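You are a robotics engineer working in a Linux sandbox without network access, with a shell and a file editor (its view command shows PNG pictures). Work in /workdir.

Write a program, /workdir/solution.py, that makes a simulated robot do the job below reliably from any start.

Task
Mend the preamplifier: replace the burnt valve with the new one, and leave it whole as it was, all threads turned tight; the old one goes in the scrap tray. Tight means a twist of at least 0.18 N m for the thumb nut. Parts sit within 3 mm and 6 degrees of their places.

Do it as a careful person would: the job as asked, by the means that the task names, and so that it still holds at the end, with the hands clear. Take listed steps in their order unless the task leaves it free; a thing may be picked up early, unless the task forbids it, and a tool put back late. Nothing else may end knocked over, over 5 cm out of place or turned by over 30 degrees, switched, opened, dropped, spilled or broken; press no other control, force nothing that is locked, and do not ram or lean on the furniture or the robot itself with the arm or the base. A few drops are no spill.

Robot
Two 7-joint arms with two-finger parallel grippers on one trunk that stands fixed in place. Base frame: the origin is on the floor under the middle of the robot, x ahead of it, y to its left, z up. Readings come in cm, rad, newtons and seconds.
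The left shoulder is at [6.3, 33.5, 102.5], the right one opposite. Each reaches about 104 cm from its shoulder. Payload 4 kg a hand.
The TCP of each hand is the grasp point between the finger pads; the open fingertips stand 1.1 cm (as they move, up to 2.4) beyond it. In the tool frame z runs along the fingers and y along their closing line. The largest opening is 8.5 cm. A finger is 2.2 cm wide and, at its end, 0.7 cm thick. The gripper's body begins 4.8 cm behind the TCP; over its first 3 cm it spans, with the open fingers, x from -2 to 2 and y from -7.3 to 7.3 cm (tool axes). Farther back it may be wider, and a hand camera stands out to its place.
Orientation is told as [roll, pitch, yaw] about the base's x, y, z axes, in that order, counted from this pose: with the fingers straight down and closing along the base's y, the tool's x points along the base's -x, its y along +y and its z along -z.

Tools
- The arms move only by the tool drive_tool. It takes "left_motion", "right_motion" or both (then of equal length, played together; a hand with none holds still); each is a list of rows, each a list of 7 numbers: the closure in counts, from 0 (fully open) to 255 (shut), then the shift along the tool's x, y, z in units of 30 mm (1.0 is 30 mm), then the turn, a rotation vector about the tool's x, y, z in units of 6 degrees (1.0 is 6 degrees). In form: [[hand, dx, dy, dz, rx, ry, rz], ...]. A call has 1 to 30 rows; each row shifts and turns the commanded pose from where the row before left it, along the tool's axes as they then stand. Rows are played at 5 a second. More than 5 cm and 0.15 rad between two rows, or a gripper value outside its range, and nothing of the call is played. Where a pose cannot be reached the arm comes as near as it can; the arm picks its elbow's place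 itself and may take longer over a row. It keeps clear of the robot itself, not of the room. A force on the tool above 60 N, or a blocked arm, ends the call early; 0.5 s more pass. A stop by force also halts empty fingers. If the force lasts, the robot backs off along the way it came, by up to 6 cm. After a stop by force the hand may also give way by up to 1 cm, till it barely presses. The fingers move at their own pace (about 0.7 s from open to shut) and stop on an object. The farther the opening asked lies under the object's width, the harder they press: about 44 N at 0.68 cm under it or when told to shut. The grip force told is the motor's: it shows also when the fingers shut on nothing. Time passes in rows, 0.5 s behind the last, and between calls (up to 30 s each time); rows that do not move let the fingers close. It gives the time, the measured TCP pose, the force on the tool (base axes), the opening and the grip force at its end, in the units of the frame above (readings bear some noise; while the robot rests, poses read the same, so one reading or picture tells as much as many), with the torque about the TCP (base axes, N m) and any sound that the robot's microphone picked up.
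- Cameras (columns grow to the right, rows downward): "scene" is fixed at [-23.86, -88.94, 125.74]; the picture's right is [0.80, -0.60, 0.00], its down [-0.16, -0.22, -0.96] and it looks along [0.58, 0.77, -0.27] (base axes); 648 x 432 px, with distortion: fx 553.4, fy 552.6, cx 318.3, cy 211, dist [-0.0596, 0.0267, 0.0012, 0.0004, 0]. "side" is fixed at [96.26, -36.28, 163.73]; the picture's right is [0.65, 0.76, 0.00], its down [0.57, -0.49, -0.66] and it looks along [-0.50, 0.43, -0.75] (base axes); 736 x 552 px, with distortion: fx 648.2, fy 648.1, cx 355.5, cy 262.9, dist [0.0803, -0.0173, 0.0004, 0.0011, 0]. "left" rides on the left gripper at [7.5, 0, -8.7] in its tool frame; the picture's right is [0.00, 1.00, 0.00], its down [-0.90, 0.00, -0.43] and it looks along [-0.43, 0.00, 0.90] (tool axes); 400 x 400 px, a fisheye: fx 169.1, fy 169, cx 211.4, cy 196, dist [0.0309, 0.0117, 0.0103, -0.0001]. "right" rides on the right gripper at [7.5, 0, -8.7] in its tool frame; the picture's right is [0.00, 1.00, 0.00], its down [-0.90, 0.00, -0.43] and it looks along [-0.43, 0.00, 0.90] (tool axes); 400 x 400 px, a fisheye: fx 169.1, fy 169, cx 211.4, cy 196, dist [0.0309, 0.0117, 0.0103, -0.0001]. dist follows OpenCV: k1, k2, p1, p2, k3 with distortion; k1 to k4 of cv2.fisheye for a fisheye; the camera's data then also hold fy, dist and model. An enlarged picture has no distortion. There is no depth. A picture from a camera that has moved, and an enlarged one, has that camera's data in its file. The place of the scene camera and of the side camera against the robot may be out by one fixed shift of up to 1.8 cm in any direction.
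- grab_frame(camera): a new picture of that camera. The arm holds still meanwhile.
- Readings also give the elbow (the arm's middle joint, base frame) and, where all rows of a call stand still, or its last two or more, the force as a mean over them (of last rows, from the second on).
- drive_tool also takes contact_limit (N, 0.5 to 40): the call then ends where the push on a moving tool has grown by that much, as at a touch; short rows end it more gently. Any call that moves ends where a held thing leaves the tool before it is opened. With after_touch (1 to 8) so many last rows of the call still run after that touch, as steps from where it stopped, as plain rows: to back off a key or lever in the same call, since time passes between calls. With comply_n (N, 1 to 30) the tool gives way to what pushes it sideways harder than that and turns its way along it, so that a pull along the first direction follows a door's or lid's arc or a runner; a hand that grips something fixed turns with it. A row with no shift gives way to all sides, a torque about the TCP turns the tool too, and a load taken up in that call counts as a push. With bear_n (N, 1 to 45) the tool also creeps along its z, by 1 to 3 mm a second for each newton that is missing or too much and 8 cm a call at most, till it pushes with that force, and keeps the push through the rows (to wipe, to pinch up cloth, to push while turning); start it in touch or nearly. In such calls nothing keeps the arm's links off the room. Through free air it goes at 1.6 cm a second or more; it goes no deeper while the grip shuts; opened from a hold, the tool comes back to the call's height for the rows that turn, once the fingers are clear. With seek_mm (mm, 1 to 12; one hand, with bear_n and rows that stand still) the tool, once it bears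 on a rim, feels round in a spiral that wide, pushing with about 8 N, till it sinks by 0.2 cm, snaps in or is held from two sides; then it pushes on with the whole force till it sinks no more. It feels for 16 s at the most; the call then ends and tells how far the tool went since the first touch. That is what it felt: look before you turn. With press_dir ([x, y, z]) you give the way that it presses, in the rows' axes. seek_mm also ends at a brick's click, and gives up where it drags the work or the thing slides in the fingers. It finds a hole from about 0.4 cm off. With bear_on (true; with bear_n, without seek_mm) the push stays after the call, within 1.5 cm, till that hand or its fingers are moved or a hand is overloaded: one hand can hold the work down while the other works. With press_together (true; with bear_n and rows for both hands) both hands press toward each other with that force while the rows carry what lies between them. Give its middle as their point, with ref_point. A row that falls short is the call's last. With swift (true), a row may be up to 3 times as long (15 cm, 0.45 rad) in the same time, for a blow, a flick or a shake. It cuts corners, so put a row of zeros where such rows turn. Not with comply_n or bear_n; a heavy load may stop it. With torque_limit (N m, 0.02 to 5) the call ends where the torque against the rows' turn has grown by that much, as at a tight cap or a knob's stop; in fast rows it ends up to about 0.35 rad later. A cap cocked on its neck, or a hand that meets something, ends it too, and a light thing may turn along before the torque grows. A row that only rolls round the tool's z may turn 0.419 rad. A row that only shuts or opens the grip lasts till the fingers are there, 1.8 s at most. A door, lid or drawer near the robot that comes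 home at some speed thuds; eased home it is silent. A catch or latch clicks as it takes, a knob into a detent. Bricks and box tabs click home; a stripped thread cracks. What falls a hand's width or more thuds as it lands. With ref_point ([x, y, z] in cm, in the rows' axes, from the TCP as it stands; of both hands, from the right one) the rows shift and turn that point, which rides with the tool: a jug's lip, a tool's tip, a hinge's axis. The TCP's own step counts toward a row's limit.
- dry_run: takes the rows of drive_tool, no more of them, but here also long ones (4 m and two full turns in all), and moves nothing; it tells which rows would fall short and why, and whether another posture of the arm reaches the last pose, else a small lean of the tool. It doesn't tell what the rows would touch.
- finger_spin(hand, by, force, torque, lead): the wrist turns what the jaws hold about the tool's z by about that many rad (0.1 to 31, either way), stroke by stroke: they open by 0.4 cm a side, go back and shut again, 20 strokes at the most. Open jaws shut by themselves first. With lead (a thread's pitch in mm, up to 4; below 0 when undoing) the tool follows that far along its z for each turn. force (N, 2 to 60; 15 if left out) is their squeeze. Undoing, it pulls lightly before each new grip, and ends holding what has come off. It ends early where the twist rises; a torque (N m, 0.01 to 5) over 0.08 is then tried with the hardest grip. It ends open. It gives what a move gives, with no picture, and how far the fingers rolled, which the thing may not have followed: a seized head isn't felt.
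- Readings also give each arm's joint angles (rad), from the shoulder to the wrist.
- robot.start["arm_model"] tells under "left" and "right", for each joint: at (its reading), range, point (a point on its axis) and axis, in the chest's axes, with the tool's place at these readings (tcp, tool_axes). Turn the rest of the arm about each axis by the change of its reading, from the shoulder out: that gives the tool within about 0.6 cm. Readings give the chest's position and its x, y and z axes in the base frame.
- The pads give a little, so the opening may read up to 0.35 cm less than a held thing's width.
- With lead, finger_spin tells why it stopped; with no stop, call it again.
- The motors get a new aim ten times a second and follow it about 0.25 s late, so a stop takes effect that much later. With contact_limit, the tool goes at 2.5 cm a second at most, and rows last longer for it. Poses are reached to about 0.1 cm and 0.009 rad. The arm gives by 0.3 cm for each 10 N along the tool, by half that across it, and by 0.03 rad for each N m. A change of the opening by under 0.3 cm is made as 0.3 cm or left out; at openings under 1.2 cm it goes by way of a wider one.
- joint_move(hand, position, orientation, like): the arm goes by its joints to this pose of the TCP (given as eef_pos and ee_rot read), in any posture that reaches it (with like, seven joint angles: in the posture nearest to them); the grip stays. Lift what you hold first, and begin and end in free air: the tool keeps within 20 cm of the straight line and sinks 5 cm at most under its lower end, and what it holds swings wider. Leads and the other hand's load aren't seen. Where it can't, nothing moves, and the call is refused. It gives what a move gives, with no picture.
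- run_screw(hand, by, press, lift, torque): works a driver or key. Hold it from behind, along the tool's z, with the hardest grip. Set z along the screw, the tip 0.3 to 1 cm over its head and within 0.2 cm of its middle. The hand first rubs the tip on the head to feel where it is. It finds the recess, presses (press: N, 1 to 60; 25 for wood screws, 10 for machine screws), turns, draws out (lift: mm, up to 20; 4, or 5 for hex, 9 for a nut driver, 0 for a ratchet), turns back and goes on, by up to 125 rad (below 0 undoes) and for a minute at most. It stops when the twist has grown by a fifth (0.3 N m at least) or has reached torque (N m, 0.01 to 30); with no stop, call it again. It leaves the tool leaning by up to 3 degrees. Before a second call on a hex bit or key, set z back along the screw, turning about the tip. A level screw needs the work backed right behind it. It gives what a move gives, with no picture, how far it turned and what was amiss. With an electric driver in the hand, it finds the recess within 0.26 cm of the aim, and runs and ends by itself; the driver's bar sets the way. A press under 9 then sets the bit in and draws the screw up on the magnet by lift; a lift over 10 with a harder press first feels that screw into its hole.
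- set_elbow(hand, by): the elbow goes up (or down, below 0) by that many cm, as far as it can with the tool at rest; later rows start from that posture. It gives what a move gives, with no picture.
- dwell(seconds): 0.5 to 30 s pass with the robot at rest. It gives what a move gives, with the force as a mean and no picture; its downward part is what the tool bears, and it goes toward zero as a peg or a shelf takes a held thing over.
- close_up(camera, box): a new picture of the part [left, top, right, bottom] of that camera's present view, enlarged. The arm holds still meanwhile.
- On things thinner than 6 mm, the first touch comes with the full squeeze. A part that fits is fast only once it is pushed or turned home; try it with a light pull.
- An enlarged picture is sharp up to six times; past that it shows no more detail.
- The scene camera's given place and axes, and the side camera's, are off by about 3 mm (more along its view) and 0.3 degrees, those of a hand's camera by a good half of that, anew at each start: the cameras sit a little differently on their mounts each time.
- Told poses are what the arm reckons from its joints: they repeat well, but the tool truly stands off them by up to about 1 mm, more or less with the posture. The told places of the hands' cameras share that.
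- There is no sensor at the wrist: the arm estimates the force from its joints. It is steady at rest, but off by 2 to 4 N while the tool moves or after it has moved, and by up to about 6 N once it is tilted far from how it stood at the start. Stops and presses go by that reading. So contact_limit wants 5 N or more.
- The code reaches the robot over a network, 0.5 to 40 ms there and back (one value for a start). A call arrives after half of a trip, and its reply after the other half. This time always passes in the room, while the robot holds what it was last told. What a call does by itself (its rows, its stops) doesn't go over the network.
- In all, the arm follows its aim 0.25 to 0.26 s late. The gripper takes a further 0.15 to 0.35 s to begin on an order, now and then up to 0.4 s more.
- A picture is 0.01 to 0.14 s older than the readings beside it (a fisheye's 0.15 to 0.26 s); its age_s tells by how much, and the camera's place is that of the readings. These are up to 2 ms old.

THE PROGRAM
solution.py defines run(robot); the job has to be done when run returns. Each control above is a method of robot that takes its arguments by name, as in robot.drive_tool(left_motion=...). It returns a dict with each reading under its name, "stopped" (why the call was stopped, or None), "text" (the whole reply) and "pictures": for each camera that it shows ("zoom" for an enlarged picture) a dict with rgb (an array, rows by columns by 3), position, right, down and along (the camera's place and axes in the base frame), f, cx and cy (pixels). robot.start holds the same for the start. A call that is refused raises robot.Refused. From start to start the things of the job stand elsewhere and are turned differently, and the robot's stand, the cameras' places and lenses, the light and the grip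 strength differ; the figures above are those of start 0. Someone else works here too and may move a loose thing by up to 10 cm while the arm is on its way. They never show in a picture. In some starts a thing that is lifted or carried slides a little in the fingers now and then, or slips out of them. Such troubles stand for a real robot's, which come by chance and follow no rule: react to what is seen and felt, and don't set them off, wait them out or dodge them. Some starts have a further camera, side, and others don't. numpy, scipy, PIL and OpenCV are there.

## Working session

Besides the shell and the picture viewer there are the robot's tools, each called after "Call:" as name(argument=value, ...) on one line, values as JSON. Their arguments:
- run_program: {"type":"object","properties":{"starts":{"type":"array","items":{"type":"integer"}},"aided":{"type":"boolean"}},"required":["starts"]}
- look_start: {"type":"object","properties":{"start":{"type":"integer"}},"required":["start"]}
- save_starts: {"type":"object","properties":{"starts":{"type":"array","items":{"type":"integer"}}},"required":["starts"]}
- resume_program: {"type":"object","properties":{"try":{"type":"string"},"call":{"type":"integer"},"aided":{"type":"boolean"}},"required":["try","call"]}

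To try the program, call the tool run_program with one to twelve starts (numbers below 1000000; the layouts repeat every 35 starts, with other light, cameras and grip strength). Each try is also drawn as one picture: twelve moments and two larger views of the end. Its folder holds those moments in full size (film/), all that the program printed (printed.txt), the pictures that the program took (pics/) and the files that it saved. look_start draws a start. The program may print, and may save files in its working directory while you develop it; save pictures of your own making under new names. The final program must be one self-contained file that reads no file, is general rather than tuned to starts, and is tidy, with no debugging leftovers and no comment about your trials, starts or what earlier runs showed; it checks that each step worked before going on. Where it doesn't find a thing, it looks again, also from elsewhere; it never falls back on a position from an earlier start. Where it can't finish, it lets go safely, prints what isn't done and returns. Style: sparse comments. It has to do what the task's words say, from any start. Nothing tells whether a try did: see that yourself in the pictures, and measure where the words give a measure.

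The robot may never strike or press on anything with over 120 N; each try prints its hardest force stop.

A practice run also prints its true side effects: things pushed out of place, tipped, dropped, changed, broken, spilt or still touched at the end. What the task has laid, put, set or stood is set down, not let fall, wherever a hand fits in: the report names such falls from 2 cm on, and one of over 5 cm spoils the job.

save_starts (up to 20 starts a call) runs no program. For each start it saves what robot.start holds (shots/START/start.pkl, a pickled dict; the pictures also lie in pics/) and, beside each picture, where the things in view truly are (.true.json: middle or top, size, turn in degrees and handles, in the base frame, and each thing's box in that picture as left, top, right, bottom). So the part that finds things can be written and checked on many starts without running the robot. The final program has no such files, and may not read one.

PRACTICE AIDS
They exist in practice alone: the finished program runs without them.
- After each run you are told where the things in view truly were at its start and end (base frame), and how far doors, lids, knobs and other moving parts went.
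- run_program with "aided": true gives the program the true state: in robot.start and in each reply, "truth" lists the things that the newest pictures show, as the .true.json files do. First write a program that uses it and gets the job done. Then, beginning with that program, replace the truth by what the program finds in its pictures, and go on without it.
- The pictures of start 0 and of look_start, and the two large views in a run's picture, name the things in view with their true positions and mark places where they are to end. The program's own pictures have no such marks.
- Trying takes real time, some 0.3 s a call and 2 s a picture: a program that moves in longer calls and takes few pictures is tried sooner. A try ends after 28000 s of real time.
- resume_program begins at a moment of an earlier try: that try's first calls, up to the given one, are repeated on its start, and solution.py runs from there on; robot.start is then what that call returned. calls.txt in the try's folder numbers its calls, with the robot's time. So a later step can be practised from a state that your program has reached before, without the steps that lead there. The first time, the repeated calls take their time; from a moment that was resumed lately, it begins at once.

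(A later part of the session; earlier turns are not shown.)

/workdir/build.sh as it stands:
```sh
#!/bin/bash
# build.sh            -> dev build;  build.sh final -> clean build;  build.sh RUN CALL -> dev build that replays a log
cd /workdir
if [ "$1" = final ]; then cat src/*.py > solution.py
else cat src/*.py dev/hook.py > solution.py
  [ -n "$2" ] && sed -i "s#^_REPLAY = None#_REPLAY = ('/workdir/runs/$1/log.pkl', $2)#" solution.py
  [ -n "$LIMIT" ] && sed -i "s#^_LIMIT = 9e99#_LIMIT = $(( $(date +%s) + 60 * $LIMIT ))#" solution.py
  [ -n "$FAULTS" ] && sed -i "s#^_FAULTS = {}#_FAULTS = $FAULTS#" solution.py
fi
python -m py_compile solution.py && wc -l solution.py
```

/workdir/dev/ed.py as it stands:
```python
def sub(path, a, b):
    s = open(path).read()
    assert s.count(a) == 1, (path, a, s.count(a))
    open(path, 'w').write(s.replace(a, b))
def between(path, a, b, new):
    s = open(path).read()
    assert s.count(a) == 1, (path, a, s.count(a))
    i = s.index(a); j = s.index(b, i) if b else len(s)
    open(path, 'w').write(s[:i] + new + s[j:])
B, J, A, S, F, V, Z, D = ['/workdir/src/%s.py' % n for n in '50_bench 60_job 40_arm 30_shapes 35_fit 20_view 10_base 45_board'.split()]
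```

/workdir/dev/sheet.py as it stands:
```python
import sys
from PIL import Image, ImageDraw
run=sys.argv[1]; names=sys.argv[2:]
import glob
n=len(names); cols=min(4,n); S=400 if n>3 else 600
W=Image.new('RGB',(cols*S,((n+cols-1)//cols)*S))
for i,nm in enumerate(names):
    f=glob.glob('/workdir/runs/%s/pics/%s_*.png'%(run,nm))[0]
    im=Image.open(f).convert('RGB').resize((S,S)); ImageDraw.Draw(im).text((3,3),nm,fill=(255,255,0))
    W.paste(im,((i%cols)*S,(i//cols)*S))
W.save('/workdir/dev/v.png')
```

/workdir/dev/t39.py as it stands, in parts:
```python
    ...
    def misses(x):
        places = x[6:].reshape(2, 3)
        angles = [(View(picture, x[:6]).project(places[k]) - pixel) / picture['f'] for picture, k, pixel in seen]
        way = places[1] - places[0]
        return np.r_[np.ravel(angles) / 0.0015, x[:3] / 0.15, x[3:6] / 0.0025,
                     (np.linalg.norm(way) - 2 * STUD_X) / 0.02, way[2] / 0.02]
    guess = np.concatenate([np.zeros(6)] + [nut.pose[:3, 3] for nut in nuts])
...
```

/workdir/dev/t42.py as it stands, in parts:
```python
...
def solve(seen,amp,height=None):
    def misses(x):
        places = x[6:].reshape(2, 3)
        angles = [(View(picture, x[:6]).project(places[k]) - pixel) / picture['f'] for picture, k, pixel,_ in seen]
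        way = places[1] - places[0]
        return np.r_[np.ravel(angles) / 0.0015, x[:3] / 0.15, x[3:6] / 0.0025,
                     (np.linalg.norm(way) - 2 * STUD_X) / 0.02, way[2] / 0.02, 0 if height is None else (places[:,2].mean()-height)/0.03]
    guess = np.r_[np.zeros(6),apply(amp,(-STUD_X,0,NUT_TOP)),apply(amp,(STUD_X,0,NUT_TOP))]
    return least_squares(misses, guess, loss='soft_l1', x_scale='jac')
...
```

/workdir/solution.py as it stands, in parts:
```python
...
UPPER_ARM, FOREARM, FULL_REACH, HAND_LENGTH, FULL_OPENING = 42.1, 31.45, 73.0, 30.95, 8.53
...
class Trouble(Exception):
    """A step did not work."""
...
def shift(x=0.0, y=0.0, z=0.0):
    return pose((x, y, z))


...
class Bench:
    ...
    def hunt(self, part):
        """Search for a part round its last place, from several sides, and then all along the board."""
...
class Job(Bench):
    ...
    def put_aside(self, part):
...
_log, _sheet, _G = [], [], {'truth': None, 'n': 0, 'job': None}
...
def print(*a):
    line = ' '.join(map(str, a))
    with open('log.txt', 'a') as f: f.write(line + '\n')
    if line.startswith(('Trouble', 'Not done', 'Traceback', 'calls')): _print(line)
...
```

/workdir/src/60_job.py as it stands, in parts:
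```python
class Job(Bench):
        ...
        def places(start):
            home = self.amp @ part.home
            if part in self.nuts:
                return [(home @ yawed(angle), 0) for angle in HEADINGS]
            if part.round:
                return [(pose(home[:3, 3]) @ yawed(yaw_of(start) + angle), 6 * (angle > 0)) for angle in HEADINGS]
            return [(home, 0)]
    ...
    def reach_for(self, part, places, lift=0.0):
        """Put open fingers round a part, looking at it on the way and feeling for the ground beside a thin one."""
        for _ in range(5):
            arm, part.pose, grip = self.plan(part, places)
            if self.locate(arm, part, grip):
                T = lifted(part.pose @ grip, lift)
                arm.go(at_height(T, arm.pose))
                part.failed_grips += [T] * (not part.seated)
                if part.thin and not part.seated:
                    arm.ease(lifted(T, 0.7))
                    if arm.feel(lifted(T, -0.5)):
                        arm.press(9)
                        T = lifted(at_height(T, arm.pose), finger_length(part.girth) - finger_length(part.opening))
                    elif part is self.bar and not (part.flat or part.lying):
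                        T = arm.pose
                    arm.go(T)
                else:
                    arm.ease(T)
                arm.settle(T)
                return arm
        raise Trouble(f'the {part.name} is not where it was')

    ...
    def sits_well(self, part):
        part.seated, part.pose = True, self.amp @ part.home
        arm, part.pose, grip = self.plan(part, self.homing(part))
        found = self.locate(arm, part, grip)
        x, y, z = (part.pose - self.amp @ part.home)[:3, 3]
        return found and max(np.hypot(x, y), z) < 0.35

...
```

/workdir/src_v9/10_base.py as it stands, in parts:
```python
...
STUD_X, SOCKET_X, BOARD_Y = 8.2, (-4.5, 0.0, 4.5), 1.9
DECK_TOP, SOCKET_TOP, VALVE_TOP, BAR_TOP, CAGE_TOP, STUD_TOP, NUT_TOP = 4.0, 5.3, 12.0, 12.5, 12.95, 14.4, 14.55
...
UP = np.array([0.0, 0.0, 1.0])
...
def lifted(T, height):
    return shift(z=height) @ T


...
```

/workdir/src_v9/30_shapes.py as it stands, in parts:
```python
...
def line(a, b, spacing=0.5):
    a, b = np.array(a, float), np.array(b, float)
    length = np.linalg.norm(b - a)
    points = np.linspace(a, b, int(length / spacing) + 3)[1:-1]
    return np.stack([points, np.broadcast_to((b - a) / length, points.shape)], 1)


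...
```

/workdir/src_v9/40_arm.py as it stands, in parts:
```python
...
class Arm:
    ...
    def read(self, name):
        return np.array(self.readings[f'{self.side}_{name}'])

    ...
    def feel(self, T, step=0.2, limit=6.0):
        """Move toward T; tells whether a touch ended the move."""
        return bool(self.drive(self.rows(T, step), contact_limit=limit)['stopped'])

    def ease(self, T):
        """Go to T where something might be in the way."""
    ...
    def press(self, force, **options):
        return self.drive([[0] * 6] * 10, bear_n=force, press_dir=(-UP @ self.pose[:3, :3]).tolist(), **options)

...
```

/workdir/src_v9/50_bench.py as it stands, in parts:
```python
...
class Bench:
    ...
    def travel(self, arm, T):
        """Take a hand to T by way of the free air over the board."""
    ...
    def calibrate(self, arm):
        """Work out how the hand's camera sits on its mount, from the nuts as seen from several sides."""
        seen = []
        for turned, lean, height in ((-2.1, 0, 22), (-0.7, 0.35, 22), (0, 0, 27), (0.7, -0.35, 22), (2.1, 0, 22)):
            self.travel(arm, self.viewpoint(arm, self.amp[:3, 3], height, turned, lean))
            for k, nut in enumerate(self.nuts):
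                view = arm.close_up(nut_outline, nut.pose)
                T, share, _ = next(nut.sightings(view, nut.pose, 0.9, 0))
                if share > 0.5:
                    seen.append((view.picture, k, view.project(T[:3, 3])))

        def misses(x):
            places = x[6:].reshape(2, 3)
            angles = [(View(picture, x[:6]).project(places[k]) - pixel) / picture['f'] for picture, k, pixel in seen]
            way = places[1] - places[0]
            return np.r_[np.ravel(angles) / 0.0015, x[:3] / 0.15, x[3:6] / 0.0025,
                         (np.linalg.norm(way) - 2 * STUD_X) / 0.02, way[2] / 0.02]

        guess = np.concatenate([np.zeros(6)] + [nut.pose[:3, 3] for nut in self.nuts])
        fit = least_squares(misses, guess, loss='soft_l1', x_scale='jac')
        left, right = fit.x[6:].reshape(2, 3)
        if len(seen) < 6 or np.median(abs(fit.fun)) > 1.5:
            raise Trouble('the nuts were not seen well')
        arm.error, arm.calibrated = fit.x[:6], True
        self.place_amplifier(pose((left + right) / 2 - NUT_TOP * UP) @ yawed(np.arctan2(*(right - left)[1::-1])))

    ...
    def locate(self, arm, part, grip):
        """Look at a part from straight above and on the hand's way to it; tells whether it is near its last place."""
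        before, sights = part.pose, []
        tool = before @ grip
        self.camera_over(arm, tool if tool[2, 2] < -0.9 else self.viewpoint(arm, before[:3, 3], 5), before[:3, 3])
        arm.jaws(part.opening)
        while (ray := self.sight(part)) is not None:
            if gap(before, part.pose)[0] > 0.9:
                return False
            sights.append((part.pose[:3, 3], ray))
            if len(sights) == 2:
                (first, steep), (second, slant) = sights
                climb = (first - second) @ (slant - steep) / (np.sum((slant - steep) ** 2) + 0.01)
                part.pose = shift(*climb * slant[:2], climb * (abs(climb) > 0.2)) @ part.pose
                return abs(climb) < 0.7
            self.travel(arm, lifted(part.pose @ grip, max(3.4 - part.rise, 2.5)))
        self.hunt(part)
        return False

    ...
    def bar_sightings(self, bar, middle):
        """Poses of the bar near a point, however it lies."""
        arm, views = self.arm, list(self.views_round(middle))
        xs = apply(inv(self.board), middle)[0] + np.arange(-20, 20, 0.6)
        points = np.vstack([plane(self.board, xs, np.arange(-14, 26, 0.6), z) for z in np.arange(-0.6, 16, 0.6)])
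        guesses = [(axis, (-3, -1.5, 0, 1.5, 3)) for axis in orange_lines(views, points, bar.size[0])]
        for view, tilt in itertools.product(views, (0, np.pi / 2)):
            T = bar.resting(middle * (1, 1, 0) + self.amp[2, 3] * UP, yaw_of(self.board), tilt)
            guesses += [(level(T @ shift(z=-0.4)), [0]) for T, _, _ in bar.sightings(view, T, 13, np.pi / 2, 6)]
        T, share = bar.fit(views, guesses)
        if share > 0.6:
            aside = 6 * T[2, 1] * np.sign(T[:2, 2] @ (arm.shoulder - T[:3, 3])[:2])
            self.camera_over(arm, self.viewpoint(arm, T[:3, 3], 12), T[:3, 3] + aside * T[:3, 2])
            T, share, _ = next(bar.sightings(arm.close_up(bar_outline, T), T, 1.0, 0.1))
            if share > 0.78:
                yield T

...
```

```bash
cd /workdir && grep -n -B12 -A3 grab_frame runs/056_start897/calls.txt | sed -n 1,60p | tr '\n' ';'; grep -n "CAL\|Done" -B2 -A2 runs/057_start897/log.txt | cut -c1-170
```

```text
1:1 0.1 s grab_frame;2:2 0.1 s grab_frame;3:3 0.1 s grab_frame;4-4 5.1 s joint_move;5-5 9.9 s joint_move;6-6 15.2 s drive_tool;--;268-268 710.5 s drive_tool;269-269 712.8 s drive_tool;270-270 713.5 s drive_tool;271-271 714.3 s drive_tool;272-272 715.9 s drive_tool;273-273 717.4 s dwell;274-274 718.8 s drive_tool;275-275 720.6 s drive_tool;276-276 721.4 s drive_tool;277-277 723.8 s drive_tool;278-278 724.5 s drive_tool;279-279 725.6 s dwell;280:280 725.6 s grab_frame;281-281 727.3 s drive_tool;282-282 728.0 s drive_tool;283-283 729.1 s dwell;284:284 729.1 s grab_frame;285-285 730.9 s drive_tool;286-286 731.6 s drive_tool;287-287 732.6 s dwell;288:288 732.6 s grab_frame;289-289 744.3 s drive_tool;290-290 745.2 s drive_tool;291-291 746.2 s dwell;25-  fit #34 calibrate:_c [65.3, 3.5, 91.47] y-92.08 t-0.0,-0.0 share [0.88,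 0.44, 0.45] moved [0.26, 0.11, 0.14] y0.00 t0.0,-0.0 | thumb nut err[-0.1, -0.2, 0.07] tilt0
26-  fit #35 calibrate:_c [64.72, -12.76, 91.5] y-92.08 t-0.0,0.0 share [0.86, 0.41, 0.42] moved [0.14, 0.12, 0.17] y0.00 t-0.0,-0.0 | thumb nut err[-0.08, -0.06, 0.1] ti
27:  CAL right [ 0.17   0.007 -0.093] [ 0.0008 -0.0014 -0.0021] [65.12, -4.49, 76.95] y-92.07 t0.0,0.0
28-   #36 r drive n6  p[54.33, -9.74, 113.92] w8.51 F[0.1, 0.3, -0.3] q[0.3, 0.6, -0.4, 0.7, 0.3, 1.8, 2.0]
29-   #37 r joint n0  p[49.58, -39.42, 115.55] w8.51 F[-0.4, 0.5, -0.5] q[-0.2, 0.3, -0.0, 1.1, 0.0, 1.7, 1.1]
--
49-  fit #62 calibrate:_c [65.63, 3.9, 91.51] y-92.07 t0.0,-0.0 share [0.9, 0.34, 0.32] moved [-0.21, 0.2, 0.01] y0.00 t0.0,0.0 | thumb nut err[0.23, 0.2, 0.11] tilt0
50-  fit #63 calibrate:_c [64.98, -12.5, 91.56] y-92.07 t-0.0,0.0 share [0.86, 0.86, 0.45] moved [-0.19, 0.15, 0.06] y0.00 t-0.0,-0.0 | thumb nut err[0.18, 0.2, 0.16] til
51:  CAL left [-0.15   0.074  0.164] [ 0.0006 -0.0011  0.0005] [65.14, -4.43, 76.94] y-91.97 t0.0,0.0
52:Done: find the amplifier.
53-   #64 l drive n23  p[65.69, 11.34, 95.5] w8.51 F[1.4, -0.2, -0.3] q[0.3, 0.9, -0.2, 0.8, 0.2, 1.5, 1.2]
54-   #65 l drive n1  p[65.65, 11.27, 95.43] w8.51 F[0.1, -1.8, 0.5] q[0.3, 0.9, -0.2, 0.8, 0.2, 1.5, 1.2]
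```

```bash
cd /workdir && cat > dev/hook897.py <<'EOF'

def _s897(self):
    def setup():
        self.arms[0].readings.update({k: v for k, v in self.arms[0].robot.robot.start.items() if k != 'pictures'})
        self.arm = self.arms[0]; self.arm.closure = int(255 * (1 - self.arm.width / FULL_OPENING)); self.arm.still = False
        for part, spot in ((self.nuts[0], (-19.5, 1.2)), (self.nuts[1], (17, -4.5)), (self.cage, (-24, -4.8))):
            part.seated, part.pose = False, self.board @ shift(*spot, part.size[2])
        self.bar.seated = False; self.bar.pose = self.amp @ shift(-5, 3, 12)
        self.hunt(self.bar)
    def first():
        if not _G.get('once'):
            _G['once'] = 1; raise Trouble('the bar left (staged)')
        self.put_aside(self.bar)
    yield 'find the amplifier', self.survey
    yield 'setup', setup
    yield 'take off the bar', first
Job.steps = _s897
_plan = Job.plan
def _p(self, part, places):
    r = _plan(self, part, places); T = r[1] @ r[2]
    print('  PLAN', part.name, 'lying', part.lying, 'cramped', part.cramped, 'roll %.0f' % np.degrees(np.arcsin(r[1][2, 1])), 'grip', np.round(r[2][:3, 3], 2), 'mismatch %.0f' % np.degrees(np.arcsin(r[2][1, 2])), 'lean %.0f' % np.degrees(np.arcsin(r[2][0, 2])))
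    return r
Job.plan = _p
EOF
cat > b897.sh <<'EOF'
#!/bin/bash
cd /workdir; ./build.sh 057_start897 63; cat dev/hook897.py >> solution.py; python -m py_compile solution.py
EOF
chmod +x b897.sh; LIMIT=22 ./b897.sh
```

```text
1705 solution.py
```

Call:
resume_program(try="056_start897", call=276)

```text
start 897: the program ran to its end; ended at 1101 s after 248 calls; force stops 0; side effects: none; picture: runs/058_start897/film.png
truly, at the start (base frame, cm): preamplifier chassis middle [67.0, -4.5, 84.1], turned -92.0 degrees; valve cage middle [65.1, -4.5, 85.4], turned -92.0 degrees; valve middle [65.3, 0.0, 85.0], turned -92.0 degrees; valve middle [65.1, -4.5, 85.0], turned -92.0 degrees; valve middle [70.9, -22.2, 80.9], turned -92.0 degrees; thumb nut middle [65.4, 3.7, 90.6], turned -92.0 degrees; thumb nut middle [64.8, -12.7, 90.6], turned -92.0 degrees; burnt valve middle [65.0, -9.0, 85.0], turned -92.0 degrees; scrap tray top [62.5, -31.6, 77.3], turned -92.0 degrees; scrap tray middle [62.5, -31.6, 78.4], turned -92.0 degrees
truly, at the end (base frame, cm): preamplifier chassis middle [67.0, -4.5, 84.1], turned -92.0 degrees; clamp bar middle [68.6, 1.5, 85.5], turned -38.0 degrees; valve cage middle [61.3, 19.7, 81.4], turned -92.0 degrees; valve middle [65.3, 0.0, 85.0], turned -92.0 degrees; valve middle [65.1, -4.5, 85.0], turned -92.0 degrees; valve middle [70.9, -22.2, 80.9], turned -92.0 degrees; thumb nut middle [67.1, 15.0, 77.7], turned -121.0 degrees; thumb nut middle [60.1, -21.3, 77.7], turned -112.0 degrees; burnt valve middle [65.0, -9.0, 85.0], turned -92.0 degrees; scrap tray top [62.5, -31.6, 77.3], turned -92.0 degrees; preamplifier service board middle [67.0, -4.5, 77.1], turned -92.0 degrees; cassette deck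 forward button middle [84.5, 5.5, 82.6], slid to -0.0 (shut 0.0, open 0.2); cassette deck stop button middle [84.5, 1.5, 82.6], slid to -0.0 (shut 0.0, open 0.2); cassette deck play button middle [84.5, 9.5, 82.6], slid to -0.0 (shut 0.0, open 0.2); cassette deck dub button middle [84.5, -2.5, 82.6], slid to -0.0 (shut 0.0, open 0.2); cassette deck rewind button middle [84.5, 13.5, 82.6], slid to -0.0 (shut 0.0, open 0.2)
truly, parts that move: cassette deck dub button slides from 0 (shut) to 2 (open) mm: -0 at the start, -0 to -0 on the way, -0 at the end; cassette deck input knob turns from 0 (shut) to 270 (open) degrees: 162 at the start, 162 to 162 on the way, 162 at the end; cassette deck stop button slides from 0 (shut) to 2 (open) mm: -0 at the start, -0 to -0 on the way, -0 at the end; cassette deck forward button slides from 0 (shut) to 2 (open) mm: -0 at the start, -0 to -0 on the way, -0 at the end; cassette deck play button slides from 0 (shut) to 2 (open) mm: -0 at the start, -0 to -0 on the way, -0 at the end; disc writer write button slides from 0 (shut) to 2 (open) mm: -0 at the start, -0 to -0 on the way, -0 at the end; cassette deck rewind button slides from 0 (shut) to 2 (open) mm: -0 at the start, -0 to -0 on the way, -0 at the end; cassette deck power switch turns from 0 (shut) to 50 (open) degrees: 0 at the start, 0 to 0 on the way, 0 at the end
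Trouble: the bar left (staged).
Trouble: the fingers missed the clamp bar.
Trouble: the clamp bar was not found.
Trouble: no hand can get at the clamp bar.
Traceback (most recent call last):
  File "solution.py", line 1702, in run
    try: _run(rec)
         ~~~~^^^^^
  File "solution.py", line 1544, in run
    while steps and job.persist(*steps[0][1:]):
                    ~~~~~~~~~~~^^^^^^^^^^^^^^^
  File "solution.py", line 1509, in persist
    self.recover()
    ~~~~~~~~~~~~^^
  File "solution.py", line 1488, in recover
    arm.call('dwell', seconds=1.0)
    ~~~~~~~~^^^^^^^^^^^^^^^^^^^^^^
  File "solution.py", line 477, in call
    reply = getattr(self.robot, control)(**arguments)
  File "solution.py", line 1595, in call
    if _time.time() > _LIMIT: raise SystemError('dev time limit')
                              ^^^^^^^^^^^^^^^^^^^^^^^^^^^^^^^^^^^
SystemError: dev time limit

calls 312 real 521 began 04:37:35
```

```bash
cd /workdir; sed -n '/Done: find the amp/,$p' runs/058_start897/log.txt | grep -v "fit #.*sightings" | cut -c1-165 | awk '/PLAN|LOC|BAR|Trouble|Done|contact|bear/ || /n1  /' | head -90
```

```text
Done: find the amplifier.
   #64 l drive n1  p[67.75, 8.08, 96.9] w5.21 F[-0.8, -1.3, -0.5] q[0.4, 1.0, -0.1, 0.5, 0.1, 1.7, 1.1]
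   #65 l drive n1  p[67.63, 7.87, 96.98] w5.21 F[1.5, 1.2, -1.5] q[0.4, 1.0, -0.1, 0.5, 0.1, 1.6, 1.1]
   #67 l drive n1  p[60.84, 14.97, 101.91] w5.21 F[0.9, -0.7, -0.1] q[0.3, 0.7, 0.0, 1.0, -0.0, 1.5, 0.2]
   #71 l drive n1  p[52.57, -2.17, 101.97] w5.21 F[0.1, 0.5, -0.6] q[0.7, 0.7, 0.0, 0.9, -0.0, 1.5, -0.1]
   #75 l drive n1  p[63.98, 3.36, 102.07] w5.21 F[0.3, -1.9, -1.1] q[0.5, 0.9, 0.0, 0.4, -0.0, 1.8, 0.0]
   #79 l drive n1  p[58.46, 1.98, 99.47] w5.21 F[0.6, -1.2, 0.0] q[0.5, 0.8, 0.0, 0.9, -0.0, 1.5, -0.0]
  BAR #81 [-5.0, 2.72, 10.82] y32.74 t25.2,-34.7 pitch -2 []
Done: setup.
Trouble: the bar left (staged).
   #84 l drive n1  p[58.45, 1.97, 99.48] w6.19 F[0.5, -1.1, -0.1] q[0.5, 0.8, 0.0, 0.8, -0.0, 1.5, -0.0]
  PLAN clamp bar lying True cramped False roll 48 grip [-6.5   2.25 -0.4 ] mismatch -90 lean 0
   #86 l drive n1  p[61.17, 3.81, 95.33] w6.19 F[0.1, -0.6, 0.1] q[0.5, 0.8, 0.0, 0.9, -0.0, 1.4, 0.0]
   #87 l drive n1  p[61.17, 3.82, 95.34] w2.58 F[0.1, -0.6, 0.2] q[0.5, 0.8, 0.0, 0.9, -0.0, 1.4, 0.0]
   #90 l drive n1  p[61.18, 3.84, 95.43] w2.58 F[0.3, -1.7, -0.3] q[0.5, 0.8, 0.0, 0.9, -0.0, 1.4, 0.0]
   #92 l drive n9 {'contact_limit': 8.0} p[63.0, 4.6, 92.35] w2.58 F[1.8, -0.8, -0.6] q[0.9, 0.8, 0.3, 1.3, 0.6, 1.0, -0.1]
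   #93 l drive n1  p[63.05, 4.85, 92.1] w2.58 F[0.4, -1.9, 0.7] q[0.9, 0.8, 0.3, 1.3, 0.6, 1.0, -0.1]
  LOC #95 clamp bar True [67.59, 0.5, 87.49] y-59.64 t-35.7,-23.7 by [-0.2, 0.2, 0.0] valve err[2.29, 0.5, -1.41]
   #96 l drive n1  p[62.89, 4.94, 92.13] w2.58 F[2.6, -1.4, 0.3] q[0.9, 0.8, 0.3, 1.3, 0.6, 1.0, -0.1]
   #97 l drive n4 {'contact_limit': 8.0} p[62.79, 5.1, 90.42] w2.58 F[0.2, -0.1, 0.9] q[0.9, 0.8, 0.3, 1.3, 0.6, 1.0, -0.1]
   #98 l drive n1  p[62.88, 4.96, 90.5] w2.58 F[-0.4, 0.4, 0.7] q[0.9, 0.8, 0.3, 1.3, 0.6, 1.0, -0.1]
   #99 l drive n7 {'contact_limit': 6.0} p[62.86, 4.99, 89.23] w2.58 F[0.8, -0.5, 0.9] q[0.9, 0.9, 0.3, 1.3, 0.6, 1.0, -0.2]
   #100 l drive n1  p[62.9, 5.06, 89.6] w2.58 F[0.6, 0.5, -0.8] q[0.9, 0.9, 0.3, 1.3, 0.6, 1.0, -0.1]
   #101 l drive n1  p[62.9, 5.09, 89.72] w2.58 F[1.1, 0.1, -1.2] q[0.9, 0.9, 0.3, 1.3, 0.6, 1.0, -0.1]
   #102 l drive n1  p[62.91, 4.89, 89.74] w2.58 F[-0.2, 0.0, -1.3] q[0.9, 0.9, 0.3, 1.3, 0.6, 1.0, -0.1]
   #103 l drive n1  p[62.8, 4.94, 89.77] w2.58 F[0.8, -0.5, -0.3] q[0.9, 0.9, 0.3, 1.3, 0.6, 1.0, -0.1]
   #104 l drive n1  p[62.83, 5.0, 89.76] w0.00 F[0.0, -0.6, -0.4] q[0.9, 0.9, 0.3, 1.3, 0.6, 1.0, -0.1]
Trouble: the fingers missed the clamp bar.
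   #106 l drive n1  p[62.82, 5.01, 89.75] w4.60 F[0.1, -0.6, -0.2] q[0.9, 0.9, 0.3, 1.3, 0.6, 1.0, -0.1]
  PLAN clamp bar lying True cramped False roll 48 grip [-8.5   2.35 -0.4 ] mismatch -84 lean -6
   #109 l drive n1  p[60.92, 4.08, 95.44] w4.60 F[1.4, -1.3, 0.1] q[0.5, 0.8, 0.0, 0.9, -0.0, 1.4, 0.0]
   #110 l drive n1  p[60.92, 4.08, 95.44] w2.58 F[1.2, -1.3, 0.1] q[0.5, 0.8, 0.0, 0.9, -0.0, 1.4, 0.0]
   #114 l drive n1  p[61.02, -3.14, 96.88] w2.58 F[-0.1, -0.3, 0.6] q[0.6, 1.0, 0.2, 0.6, -0.2, 1.6, -1.0]
   #116 l drive n1  p[51.35, -1.39, 101.96] w2.58 F[0.2, -0.8, 0.7] q[0.7, 0.7, 0.0, 1.0, -0.0, 1.5, -0.1]
   #120 l drive n1  p[63.29, 2.2, 101.77] w2.58 F[0.0, 0.6, 0.1] q[0.5, 0.9, 0.0, 0.5, -0.0, 1.7, 0.0]
   #124 l drive n1  p[61.21, 14.98, 101.85] w2.58 F[0.6, -1.8, 1.7] q[0.3, 0.7, 0.0, 0.9, -0.0, 1.5, 0.2]
   #128 l drive n1  p[46.12, 1.93, 95.34] w2.58 F[0.6, -0.3, -0.2] q[0.6, 0.5, -0.0, 1.4, 0.0, 1.2, -0.1]
  BAR none 115 []
   #131 l drive n1  p[46.11, 1.93, 95.44] w2.58 F[0.5, -0.2, -0.7] q[0.6, 0.5, -0.0, 1.4, 0.0, 1.2, -0.1]
   #133 l drive n1  p[60.92, 4.0, 96.95] w2.58 F[1.9, 0.2, 0.0] q[0.5, 0.8, 0.0, 0.8, -0.0, 1.5, 0.0]
   #135 l drive n1  p[57.92, -6.07, 101.86] w2.58 F[0.4, -1.1, 0.4] q[0.6, 0.9, 0.0, 0.4, -0.0, 1.8, -0.1]
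   #139 l drive n1  p[66.64, 9.23, 102.0] w2.58 F[0.4, -0.7, -1.1] q[0.4, 1.0, 0.0, 0.4, -0.0, 1.8, 0.1]
   #143 l drive n1  p[52.79, 11.36, 101.99] w2.58 F[1.1, 0.3, -0.6] q[0.4, 0.5, -0.0, 1.3, -0.0, 1.4, 0.1]
   #147 l drive n1  p[47.4, 2.46, 95.4] w2.58 F[0.8, 0.4, 0.1] q[0.6, 0.6, -0.0, 1.4, 0.0, 1.2, -0.1]
  BAR none 134 []
   #151 l drive n1  p[60.98, 25.7, 96.9] w2.58 F[0.3, 1.0, 0.0] q[0.1, 0.6, -0.1, 1.2, 0.1, 1.3, 1.0]
   #153 l drive n1  p[56.28, 25.89, 101.95] w2.58 F[1.8, 0.4, -0.2] q[0.2, 0.5, 0.1, 1.3, -0.0, 1.4, 0.1]
   #157 l drive n1  p[47.2, 19.33, 101.87] w2.58 F[0.8, 0.2, 1.0] q[0.4, 0.3, 0.1, 1.6, -0.0, 1.3, -0.1]
   #161 l drive n1  p[66.21, 19.43, 101.93] w2.58 F[-0.2, -1.1, 0.8] q[0.2, 0.8, 0.1, 0.7, -0.1, 1.6, -0.0]
   #165 l drive n1  p[68.83, 25.46, 95.39] w2.58 F[-0.1, 0.0, 0.5] q[0.2, 0.9, 0.1, 0.8, -0.1, 1.5, -0.2]
  BAR none 152 []
   #169 l drive n1  p[57.37, 5.26, 97.05] w2.58 F[0.6, 0.2, -0.1] q[0.6, 0.7, 0.2, 1.1, -0.2, 1.4, -1.0]
   #171 l drive n1  p[67.66, 12.46, 101.93] w2.58 F[-0.4, -0.5, -0.8] q[0.3, 0.9, 0.0, 0.4, -0.0, 1.8, 0.1]
   #175 l drive n1  p[51.18, 22.07, 102.01] w2.58 F[1.2, -1.9, 0.2] q[0.3, 0.4, 0.0, 1.4, -0.0, 1.3, 0.2]
   #179 l drive n1  p[51.21, 2.97, 101.87] w2.58 F[0.3, 0.2, 1.2] q[0.6, 0.6, -0.0, 1.1, 0.0, 1.4, -0.2]
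   #183 l drive n1  p[45.01, 4.08, 95.47] w2.58 F[0.6, 0.3, 0.4] q[0.6, 0.5, -0.1, 1.5, 0.0, 1.1, -0.1]
  BAR none 170 []
   #190 r drive n1  p[56.49, -7.94, 96.89] w8.51 F[0.4, -0.2, 0.0] q[0.4, 0.7, -0.1, 1.2, 0.0, 1.3, -0.0]
   #192 r drive n1  p[46.69, -12.79, 102.0] w8.51 F[0.9, 0.2, -0.1] q[0.4, 0.4, -0.1, 1.5, 0.0, 1.3, -0.0]
   #196 r drive n1  p[65.73, -13.86, 101.93] w8.51 F[-1.3, 1.9, -0.7] q[0.3, 0.8, -0.0, 0.7, 0.0, 1.6, 0.2]
   #200 r drive n1  p[57.14, 3.14, 101.78] w8.51 F[-0.8, 1.8, -1.1] q[0.6, 0.8, -0.0, 0.7, 0.0, 1.6, -0.2]
   #204 r drive n1  p[62.83, 3.27, 95.39] w8.51 F[0.4, -0.5, -0.4] q[0.6, 1.0, -0.0, 0.5, 0.0, 1.6, -0.1]
  BAR none 191 []
   #207 r drive n1  p[62.84, 3.25, 95.37] w8.51 F[0.4, -0.6, -0.3] q[0.6, 1.0, -0.0, 0.5, 0.0, 1.6, -0.1]
   #209 r drive n1  p[57.01, -13.28, 96.87] w8.51 F[0.8, 0.1, 0.3] q[0.5, 0.6, 0.2, 1.2, -0.1, 1.3, -1.0]
   #211 r drive n1  p[66.18, -22.45, 101.93] w8.51 F[0.3, 0.5, 1.6] q[0.2, 0.8, -0.0, 0.8, 0.0, 1.6, 0.1]
   #215 r drive n1  p[51.82, -10.01, 101.96] w8.51 F[1.0, 0.4, 0.4] q[0.4, 0.5, -0.0, 1.3, 0.0, 1.4, -0.2]
   #219 r drive n1  p[48.25, -28.73, 102.02] w8.51 F[-0.4, 1.5, -0.5] q[0.1, 0.3, 0.0, 1.6, -0.0, 1.3, 0.2]
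   #223 r drive n1  p[45.76, -6.44, 95.45] w8.51 F[0.2, 1.0, -0.6] q[0.5, 0.5, -0.1, 1.5, 0.0, 1.1, -0.1]
  BAR none 210 []
   #227 r drive n1  p[58.28, -38.82, 96.96] w8.51 F[-0.1, 1.6, -0.8] q[-0.2, 0.6, -0.1, 1.3, 0.1, 1.3, 1.1]
   #229 r drive n1  p[54.71, -43.61, 101.94] w8.51 F[0.6, 1.4, 0.0] q[-0.2, 0.5, 0.1, 1.3, -0.0, 1.4, 0.3]
   #233 r drive n1  p[64.15, -27.06, 101.9] w8.51 F[-0.1, 0.0, -0.7] q[0.1, 0.7, 0.1, 0.9, -0.0, 1.5, -0.1]
   #237 r drive n1  p[45.15, -27.16, 101.9] w8.51 F[-0.6, 0.8, -0.3] q[0.2, 0.2, 0.0, 1.7, -0.0, 1.2, -0.1]
   #241 r drive n1  p[44.91, -29.0, 95.39] w8.51 F[0.2, 0.8, -0.6] q[0.1, 0.3, 0.0, 1.8, -0.0, 1.0, 0.0]
  BAR none 228 []
   #245 r drive n1  p[54.38, -46.63, 96.95] w8.51 F[0.1, 0.0, -1.3] q[-0.2, 0.5, 0.2, 1.4, -0.1, 1.2, 0.1]
   #247 r drive n1  p[64.95, -49.29, 102.05] w8.51 F[-0.4, -0.2, -0.4] q[-0.2, 0.8, 0.2, 0.8, -0.1, 1.6, 0.1]
   #251 r drive n1  p[51.48, -35.85, 101.92] w8.51 F[-0.9, 0.5, -0.4] q[0.0, 0.4, 0.2, 1.5, -0.1, 1.3, -0.1]
   #255 r drive n1  p[46.53, -54.34, 101.96] w8.51 F[-1.0, 0.4, -0.6] q[-0.3, 0.4, 0.3, 1.5, -0.1, 1.3, 0.3]
   #259 r drive n1  p[58.75, -32.02, 95.35] w8.51 F[0.1, -1.5, -1.4] q[0.1, 0.6, 0.1, 1.3, -0.1, 1.2, -0.0]
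  BAR none 246 []
Trouble: the clamp bar was not found.
   #263 r drive n1  p[58.75, -32.04, 95.35] w8.51 F[0.1, -1.6, -1.3] q[0.1, 0.6, 0.1, 1.3, -0.1, 1.2, -0.0]
   #264 r drive n1  p[58.75, -32.04, 95.35] w8.51 F[0.2, -1.5, -1.4] q[0.1, 0.6, 0.1, 1.3, -0.1, 1.2, -0.0]
  PLAN clamp bar lying True cramped False roll 48 grip [-8.5   2.35 -0.4 ] mismatch -84 lean -6
   #265 r drive n1  p[58.75, -32.04, 95.48] w8.51 F[-0.4, -1.2, -1.6] q[0.1, 0.6, 0.1, 1.3, -0.1, 1.2, -0.0]
   #270 l drive n1  p[61.01, 4.04, 95.44] w2.58 F[0.0, 0.0, 0.3] q[0.5, 0.8, -0.0, 0.9, 0.0, 1.4, -0.0]
   #271 l drive n1  p[61.01, 4.05, 95.44] w2.58 F[-0.1, 0.0, 0.5] q[0.5, 0.8, -0.0, 0.9, 0.0, 1.4, -0.0]
   #275 l drive n1  p[66.96, 8.02, 96.93] w2.58 F[0.0, 0.5, 0.3] q[0.3, 1.0, -0.2, 0.6, 0.2, 1.6, 1.0]
```

```bash
cd /workdir && sed -n 40,96p src/10_base.py; grep -n "at_height" src/*.py
```

```text
    if R is not None:
        T[:3, :3] = R
    return T


def shift(x=0.0, y=0.0, z=0.0):
    return pose((x, y, z))


def yawed(angle):
    return pose(R=turn(UP * angle))


def pitched(angle):
    return pose(R=turn((0, angle, 0)))


def rolled(angle):
    return pose(R=turn((angle, 0, 0)))


def yaw_of(T):
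    return np.arctan2(T[1, 0] - T[0, 1], T[0, 0] + T[1, 1])


def apply(T, points):
    return np.asarray(points, float) @ T[:3, :3].T + T[:3, 3]


def gap(A, B):
    """Distance and angle between two poses."""
    return np.linalg.norm(A[:3, 3] - B[:3, 3]), np.linalg.norm(turn_of(A[:3, :3].T @ B[:3, :3]))


def lifted(T, height):
    return shift(z=height) @ T


def at_height(T, other):
    return lifted(T, (other - T)[2, 3])


def level(T):
    return pose(T[:3, 3]) @ yawed(yaw_of(T))


def hand(heading, lean=0.0):
    """A downward tool with its camera toward `heading` and its wrist leaning the other way."""
    return yawed(heading) @ pose(R=np.diag([1.0, -1.0, -1.0])) @ pitched(lean)


def block(xs, ys, zs):
    return np.array(list(itertools.product(xs, ys, zs)), float)


inv = np.linalg.inv

src/10_base.py:78:def at_height(T, other):
src/60_job.py:136:                arm.go(at_height(T, arm.pose))
src/60_job.py:142:                        T = lifted(at_height(T, arm.pose), finger_length(part.girth) - finger_length(part.opening))
```

```bash
cd /workdir && python3 - <<'EOF'
exec(open('dev/ed.py').read())
sub(Z,'''def at_height(T, other):
    return lifted(T, (other - T)[2, 3])
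''','''def backed(tool, height):
    """A tool's pose, raised without any shift along the fingers' closing line."""
    way = UP - tool[2, 1] * tool[:3, 1]
    return shift(*height * way / way[2]) @ tool


def at_height(tool, other):
    return backed(tool, (other - tool)[2, 3])
''')
sub(J,"""                    arm.ease(lifted(T, 0.7))
                    if arm.feel(lifted(T, -0.5)):
                        arm.press(9)
                        T = lifted(at_height""","""                    arm.ease(backed(T, 0.7))
                    if arm.feel(backed(T, -0.5)):
                        arm.press(9)
                        T = backed(at_height""")
sub(B,"self.travel(arm, lifted(part.pose @ grip, max(3.4 - part.rise, 2.5)))","self.travel(arm, backed(part.pose @ grip, max(3.4 - part.rise, 2.5)))")
sub(B,"""                if share > 0.5:
                    seen.append""","""                if share > 0.6:
                    seen.append""")
sub(B,'''        """Work out how the hand's camera sits on its mount, from the nuts as seen from several sides."""
        seen = []
''','''        """Work out how the hand's camera sits on its mount, from the nuts as seen from several sides.

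        The second hand keeps to the height that the first, nearer one has measured."""
        seen, height_known = [], any(other.calibrated for other in self.arms)
''')
sub(B,"""                         (np.linalg.norm(way) - 2 * STUD_X) / 0.02, way[2] / 0.02]""",
"""                         (np.linalg.norm(way) - 2 * STUD_X) / 0.02, way[2] / 0.02,
                         height_known * (places[:, 2].mean() - NUT_TOP - self.amp[2, 3]) / 0.03]""")
sub(J,"return found and max(np.hypot(x, y), z) < 0.35","return found and max(np.hypot(x, y), z) < (0.35 if part.round else 0.6)")
EOF
LIMIT=8 ./b897.sh
```

```text
1714 solution.py
```

Call:
resume_program(try="056_start897", call=276)

```text
start 897: the program ran to its end; ended at 964 s after 157 calls; force stops 0; side effects: none; picture: runs/059_start897/film.png
truly, at the start (base frame, cm): preamplifier chassis middle [67.0, -4.5, 84.1], turned -92.0 degrees; valve cage middle [65.1, -4.5, 85.4], turned -92.0 degrees; valve middle [65.3, 0.0, 85.0], turned -92.0 degrees; valve middle [65.1, -4.5, 85.0], turned -92.0 degrees; valve middle [70.9, -22.2, 80.9], turned -92.0 degrees; thumb nut middle [65.4, 3.7, 90.6], turned -92.0 degrees; thumb nut middle [64.8, -12.7, 90.6], turned -92.0 degrees; burnt valve middle [65.0, -9.0, 85.0], turned -92.0 degrees; scrap tray top [62.5, -31.6, 77.3], turned -92.0 degrees; scrap tray middle [62.5, -31.6, 78.4], turned -92.0 degrees
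truly, at the end (base frame, cm): preamplifier chassis middle [67.0, -4.5, 84.1], turned -92.0 degrees; clamp bar middle [74.9, 19.7, 77.3], turned -97.0 degrees; valve cage middle [61.3, 19.7, 81.4], turned -92.0 degrees; valve middle [65.3, 0.0, 85.0], turned -92.0 degrees; valve middle [65.1, -4.5, 85.0], turned -92.0 degrees; valve middle [70.9, -22.2, 80.9], turned -92.0 degrees; thumb nut middle [67.1, 15.0, 77.7], turned -121.0 degrees; thumb nut middle [60.1, -21.3, 77.7], turned -112.0 degrees; burnt valve middle [65.0, -9.0, 85.0], turned -92.0 degrees; scrap tray top [62.5, -31.6, 77.3], turned -92.0 degrees; preamplifier leaflet middle [69.3, 56.7, 89.3], turned -89.0 degrees; scrap tray middle [62.5, -31.6, 78.4], turned -92.0 degrees
truly, parts that move: cassette deck play button slides from 0 (shut) to 2 (open) mm: -0 at the start, -0 to -0 on the way, -0 at the end; cassette deck rewind button slides from 0 (shut) to 2 (open) mm: -0 at the start, -0 to -0 on the way, -0 at the end; cassette deck forward button slides from 0 (shut) to 2 (open) mm: -0 at the start, -0 to -0 on the way, -0 at the end; cassette deck stop button slides from 0 (shut) to 2 (open) mm: -0 at the start, -0 to -0 on the way, -0 at the end; cassette deck power switch turns from 0 (shut) to 50 (open) degrees: 0 at the start, 0 to 0 on the way, 0 at the end; cassette deck dub button slides from 0 (shut) to 2 (open) mm: -0 at the start, -0 to -0 on the way, -0 at the end; cassette deck input knob turns from 0 (shut) to 270 (open) degrees: 162 at the start, 162 to 162 on the way, 162 at the end; disc writer write button slides from 0 (shut) to 2 (open) mm: -0 at the start, -0 to -0 on the way, -0 at the end
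Trouble: the bar left (staged).
calls 221 real 320 began 04:49:09
```

```bash
cd /workdir; sed -n '/staged/,$p' runs/059_start897/log.txt | grep -v "fit #.*sightings" | cut -c1-150 | awk '/PLAN|LOC|BAR|Trouble|Done|contact|bear|CAL/ || /w0\.|w3\./' | head -50; grep CAL runs/059_start897/log.txt
```

```text
Trouble: the bar left (staged).
  PLAN clamp bar lying True cramped False roll 45 grip [-8.5   2.35 -0.4 ] mismatch -84 lean -6
   #171 l drive n9 {'contact_limit': 8.0} p[59.68, 4.88, 92.27] w2.58 F[0.4, -0.8, 1.1] q[1.0, 0.9, 0.3, 1.2, 0.6, 1.2, -0.2]
  LOC #174 clamp bar True [68.03, 0.03, 87.39] y-61.19 t-33.8,-22.5 by [0.21, -0.21, 0.0] valve err[2.73, 0.03, -1.51]
   #176 l drive n6 {'contact_limit': 8.0} p[61.26, 5.54, 90.45] w2.58 F[0.3, -1.1, -0.5] q[1.0, 0.9, 0.3, 1.2, 0.6, 1.2, -0.2]
   #178 l drive n9 {'contact_limit': 6.0} p[62.3, 6.22, 89.29] w2.58 F[0.5, -1.1, -0.4] q[0.9, 0.9, 0.3, 1.2, 0.7, 1.1, -0.2]
   #182 l drive n1  p[61.83, 5.83, 89.83] w0.80 F[0.8, 0.0, -0.6] q[0.9, 0.9, 0.3, 1.2, 0.7, 1.2, -0.2]
   #183 l drive n8  p[61.88, 5.9, 92.81] w0.80 F[2.2, -1.0, -2.7] q[0.9, 0.9, 0.3, 1.2, 0.6, 1.2, -0.1]
   #184 l drive n3  p[61.96, 5.87, 97.4] w0.80 F[0.7, -0.6, -2.5] q[0.9, 0.8, 0.3, 1.1, 0.6, 1.3, -0.1]
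   #185 l drive n13  p[74.52, 27.73, 97.07] w0.80 F[1.1, -1.1, -1.1] q[0.0, 0.7, -0.2, 1.2, 0.4, 0.9, 1.2]
   #186 l drive n1  p[74.52, 27.76, 96.97] w0.80 F[0.9, -0.7, 0.3] q[0.0, 0.7, -0.2, 1.2, 0.4, 0.9, 1.2]
   #189 l drive n30 {'contact_limit': 8.0} p[74.4, 27.79, 82.44] w0.80 F[1.3, -1.1, 0.8] q[0.1, 0.9, -0.1, 1.4, 0.5, 0.6, 1.1]
   #190 l drive n1  p[74.48, 27.73, 82.45] w0.80 F[1.8, 0.8, -0.4] q[0.1, 0.9, -0.1, 1.3, 0.5, 0.6, 1.0]
   #193 l drive n1  p[74.56, 27.8, 82.4] w0.80 F[-0.2, 0.7, -1.6] q[0.1, 0.9, -0.1, 1.3, 0.5, 0.6, 1.1]
   #194 l drive n11 {'contact_limit': 6.0} p[74.52, 27.79, 81.13] w0.80 F[1.6, 0.0, -0.1] q[0.1, 0.9, -0.1, 1.3, 0.5, 0.6, 1.0] stopped=stopped in row
  BAR #216 [-24.54, 8.89, 0.65] y-5.10 t-0.4,0.0 pitch 0 []
Done: take off the bar.
  CAL right [ 0.17   0.007 -0.093] [ 0.0008 -0.0014 -0.0021] [65.12, -4.49, 76.95] y-92.07 t0.0,0.0
  CAL left [-0.15   0.077  0.162] [ 0.0006 -0.0011  0.0005] [65.14, -4.43, 76.94] y-91.97 t0.0,0.0
```

```bash
cd /workdir && ls runs/058_start897/pics | grep png | sort -n | sed -n 1,40p | tr '\n' ' '; grep -n "bar_sightings\|BAR" runs/058_start897/log.txt | grep -v "#81\|#11[0-9] \|#7[0-9] " | cut -c1-170 | tail -22; ls runs/058_start897/fit_01[2-4]*
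```

```text
310_left.png 314_left.png 318_left.png 323_zoom.png 324_zoom.png 331_zoom.png 337_zoom.png 355_zoom.png 361_left.png 365_left.png 369_left.png 373_zoom.png 380_left.png 384_left.png 389_left.png 393_zoom.png 399_left.png 403_left.png 407_left.png 411_zoom.png 418_left.png 422_left.png 426_left.png 430_zoom.png 439_right.png 443_right.png 447_right.png 452_zoom.png 459_right.png 463_right.png 467_right.png 471_zoom.png 477_right.png 481_right.png 485_right.png 490_zoom.png 496_right.png 500_right.png 504_right.png 508_zoom.png 244:  fit #257 bar_sightings:_b [66.11, -37.4, 77.79] y-2.24 t-0.0,0.0 share [0.43, 0.42, 0.38] moved [-11.09, 4.11, 0.05] y89.73 t-0.0,-0.0 | valve err[-4.79, -15.2, -7.
245:  fit #257 bar_sightings:_b [64.77, -39.81, 78.6] y-2.24 t0.0,0.0 share [0.57, 0.57, 0.48] moved [-8.63, 3.25, -0.04] y89.73 t-0.0,0.0 | valve err[-6.13, -17.61, -6.2
246:  fit #257 bar_sightings:_b [65.26, -36.96, 77.64] y1.24 t0.0,0.0 share [0.56, 0.52, 0.44] moved [-11.49, 3.24, -0.1] y93.21 t-0.0,0.0 | valve err[-5.64, -14.76, -7.1
247:  fit #257 bar_sightings:_b [55.76, -36.83, 78.62] y-92.30 t-0.0,0.0 share [0.64, 0.6, 0.49] moved [-11.3, -5.86, -0.02] y-0.33 t-0.0,-0.0 | valve err[-15.14, -14.63,
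250:  fit #261 bar_sightings:_b [66.04, -37.9, 76.11] y-4.68 t-0.0,0.0 share [0.37, 0.36, 0.35] moved [-0.01, 0.23, 0.0] y-0.42 t-0.0,0.0 | valve err[-4.86, -15.7, -8.69]
251:  BAR none 246 []
272:  fit #287 bar_sightings:_b [67.98, -0.35, 77.83] y-42.30 t-0.0,0.0 share [0.6, 0.55, 0.47] moved [0.83, 0.43, 0.09] y49.67 t-0.0,-0.0 | preamplifier service board er
273:  fit #287 bar_sightings:_b [58.55, -9.95, 78.66] y-91.46 t0.0,0.0 share [0.88, 0.86, 0.84] moved [10.76, -8.27, 0.02] y0.51 t-0.0,0.0 | preamplifier service board er
274:  fit #287 bar_sightings:_b [58.96, -0.28, 77.64] y-92.34 t0.0,-0.0 share [0.59, 0.55, 0.54] moved [1.08, -8.59, -0.1] y-0.37 t0.0,0.0 | preamplifier service board er
275:  fit #287 bar_sightings:_b [57.33, -0.62, 78.58] y-91.82 t0.0,-0.0 share [0.93, 0.93, 0.84] moved [1.47, -9.82, -0.06] y0.15 t-0.0,0.0 | preamplifier service board e
276:  fit #287 bar_sightings:_b [78.44, 7.15, 77.66] y-91.95 t-0.0,0.0 share [0.52, 0.51, 0.51] moved [-7.02, 10.62, -0.08] y0.02 t-0.0,-0.0 | preamplifier service board 
277:  fit #287 bar_sightings:_b [79.85, -3.37, 78.58] y-89.79 t-0.0,-0.0 share [0.66, 0.64, 0.65] moved [3.44, 12.79, -0.06] y2.18 t0.0,-0.0 | preamplifier service board 
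280:  fit #291 bar_sightings:_b [59.41, -1.18, 78.61] y-91.25 t-0.0,0.0 share [0.44, 0.39, 0.37] moved [0.22, 0.67, -0.13] y-0.53 t-0.0,-0.0 | preamplifier service board 
281:  BAR none 276 []
291:  fit #306 bar_sightings:_b [78.59, 9.68, 77.69] y-91.98 t-0.0,-0.0 share [0.5, 0.49, 0.48] moved [-9.56, 10.68, -0.05] y-0.01 t0.0,-0.0 | preamplifier service board 
292:  fit #306 bar_sightings:_b [76.25, 8.31, 78.57] y-98.22 t-0.0,0.0 share [0.74, 0.67, 0.64] moved [-8.11, 8.79, -0.07] y-6.25 t-0.0,-0.0 | preamplifier service board 
293:  fit #306 bar_sightings:_b [65.27, -6.03, 77.53] y-90.02 t-0.0,-0.0 share [0.66, 0.62, 0.61] moved [6.6, -2.09, -0.21] y1.95 t0.0,0.0 | preamplifier service board er
294:  fit #306 bar_sightings:_b [57.37, -0.74, 78.7] y-91.38 t0.0,0.0 share [0.68, 0.71, 0.64] moved [1.59, -9.77, 0.06] y0.59 t-0.0,0.0 | preamplifier service board err[
295:  fit #306 bar_sightings:_b [58.99, -0.3, 77.65] y-91.71 t-0.0,0.0 share [0.57, 0.53, 0.5] moved [1.1, -8.57, -0.09] y0.26 t-0.0,-0.0 | preamplifier service board err
296:  fit #306 bar_sightings:_b [57.35, -2.04, 78.55] y-91.75 t0.0,-0.0 share [0.91, 0.91, 0.9] moved [2.89, -9.75, -0.09] y0.22 t-0.0,0.0 | preamplifier service board er
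299:  fit #310 bar_sightings:_b [68.35, 1.5, 85.91] y-33.77 t0.0,-0.0 share [0.92, 0.92] moved [-0.05, -0.08, 0.05] y0.34 t0.0,0.0 | valve err[3.05, 1.5, -2.99] tilt0
300:  BAR #310 [-6.06, 3.2, 8.58] y58.20 t2.3,-28.4 pitch 24 []
runs/058_start897/fit_0126.jpg
runs/058_start897/fit_0130.jpg
runs/058_start897/fit_0145.jpg
runs/058_start897/fit_0149.jpg
```

```bash
cd /workdir && python3 dev/sheet.py 058_start897 361 365 369 373 380 384 389 393; grep "fit #13[0] \|fit #149 " runs/058_start897/log.txt | cut -c1-140
```

```text
  fit #130 bar_sightings:_b [57.71, -2.58, 76.58] y-92.11 t-0.0,0.0 share [0.47, 0.3, 0.31] moved [0.07, -0.48, -0.06] y0.11 t-0.0,-0.0 | pr
  fit #149 bar_sightings:_b [58.33, -2.61, 78.73] y-90.29 t-0.0,0.0 share [0.37, 0.36, 0.33] moved [0.59, -0.43, -0.15] y0.48 t-0.0,-0.0 | p
```

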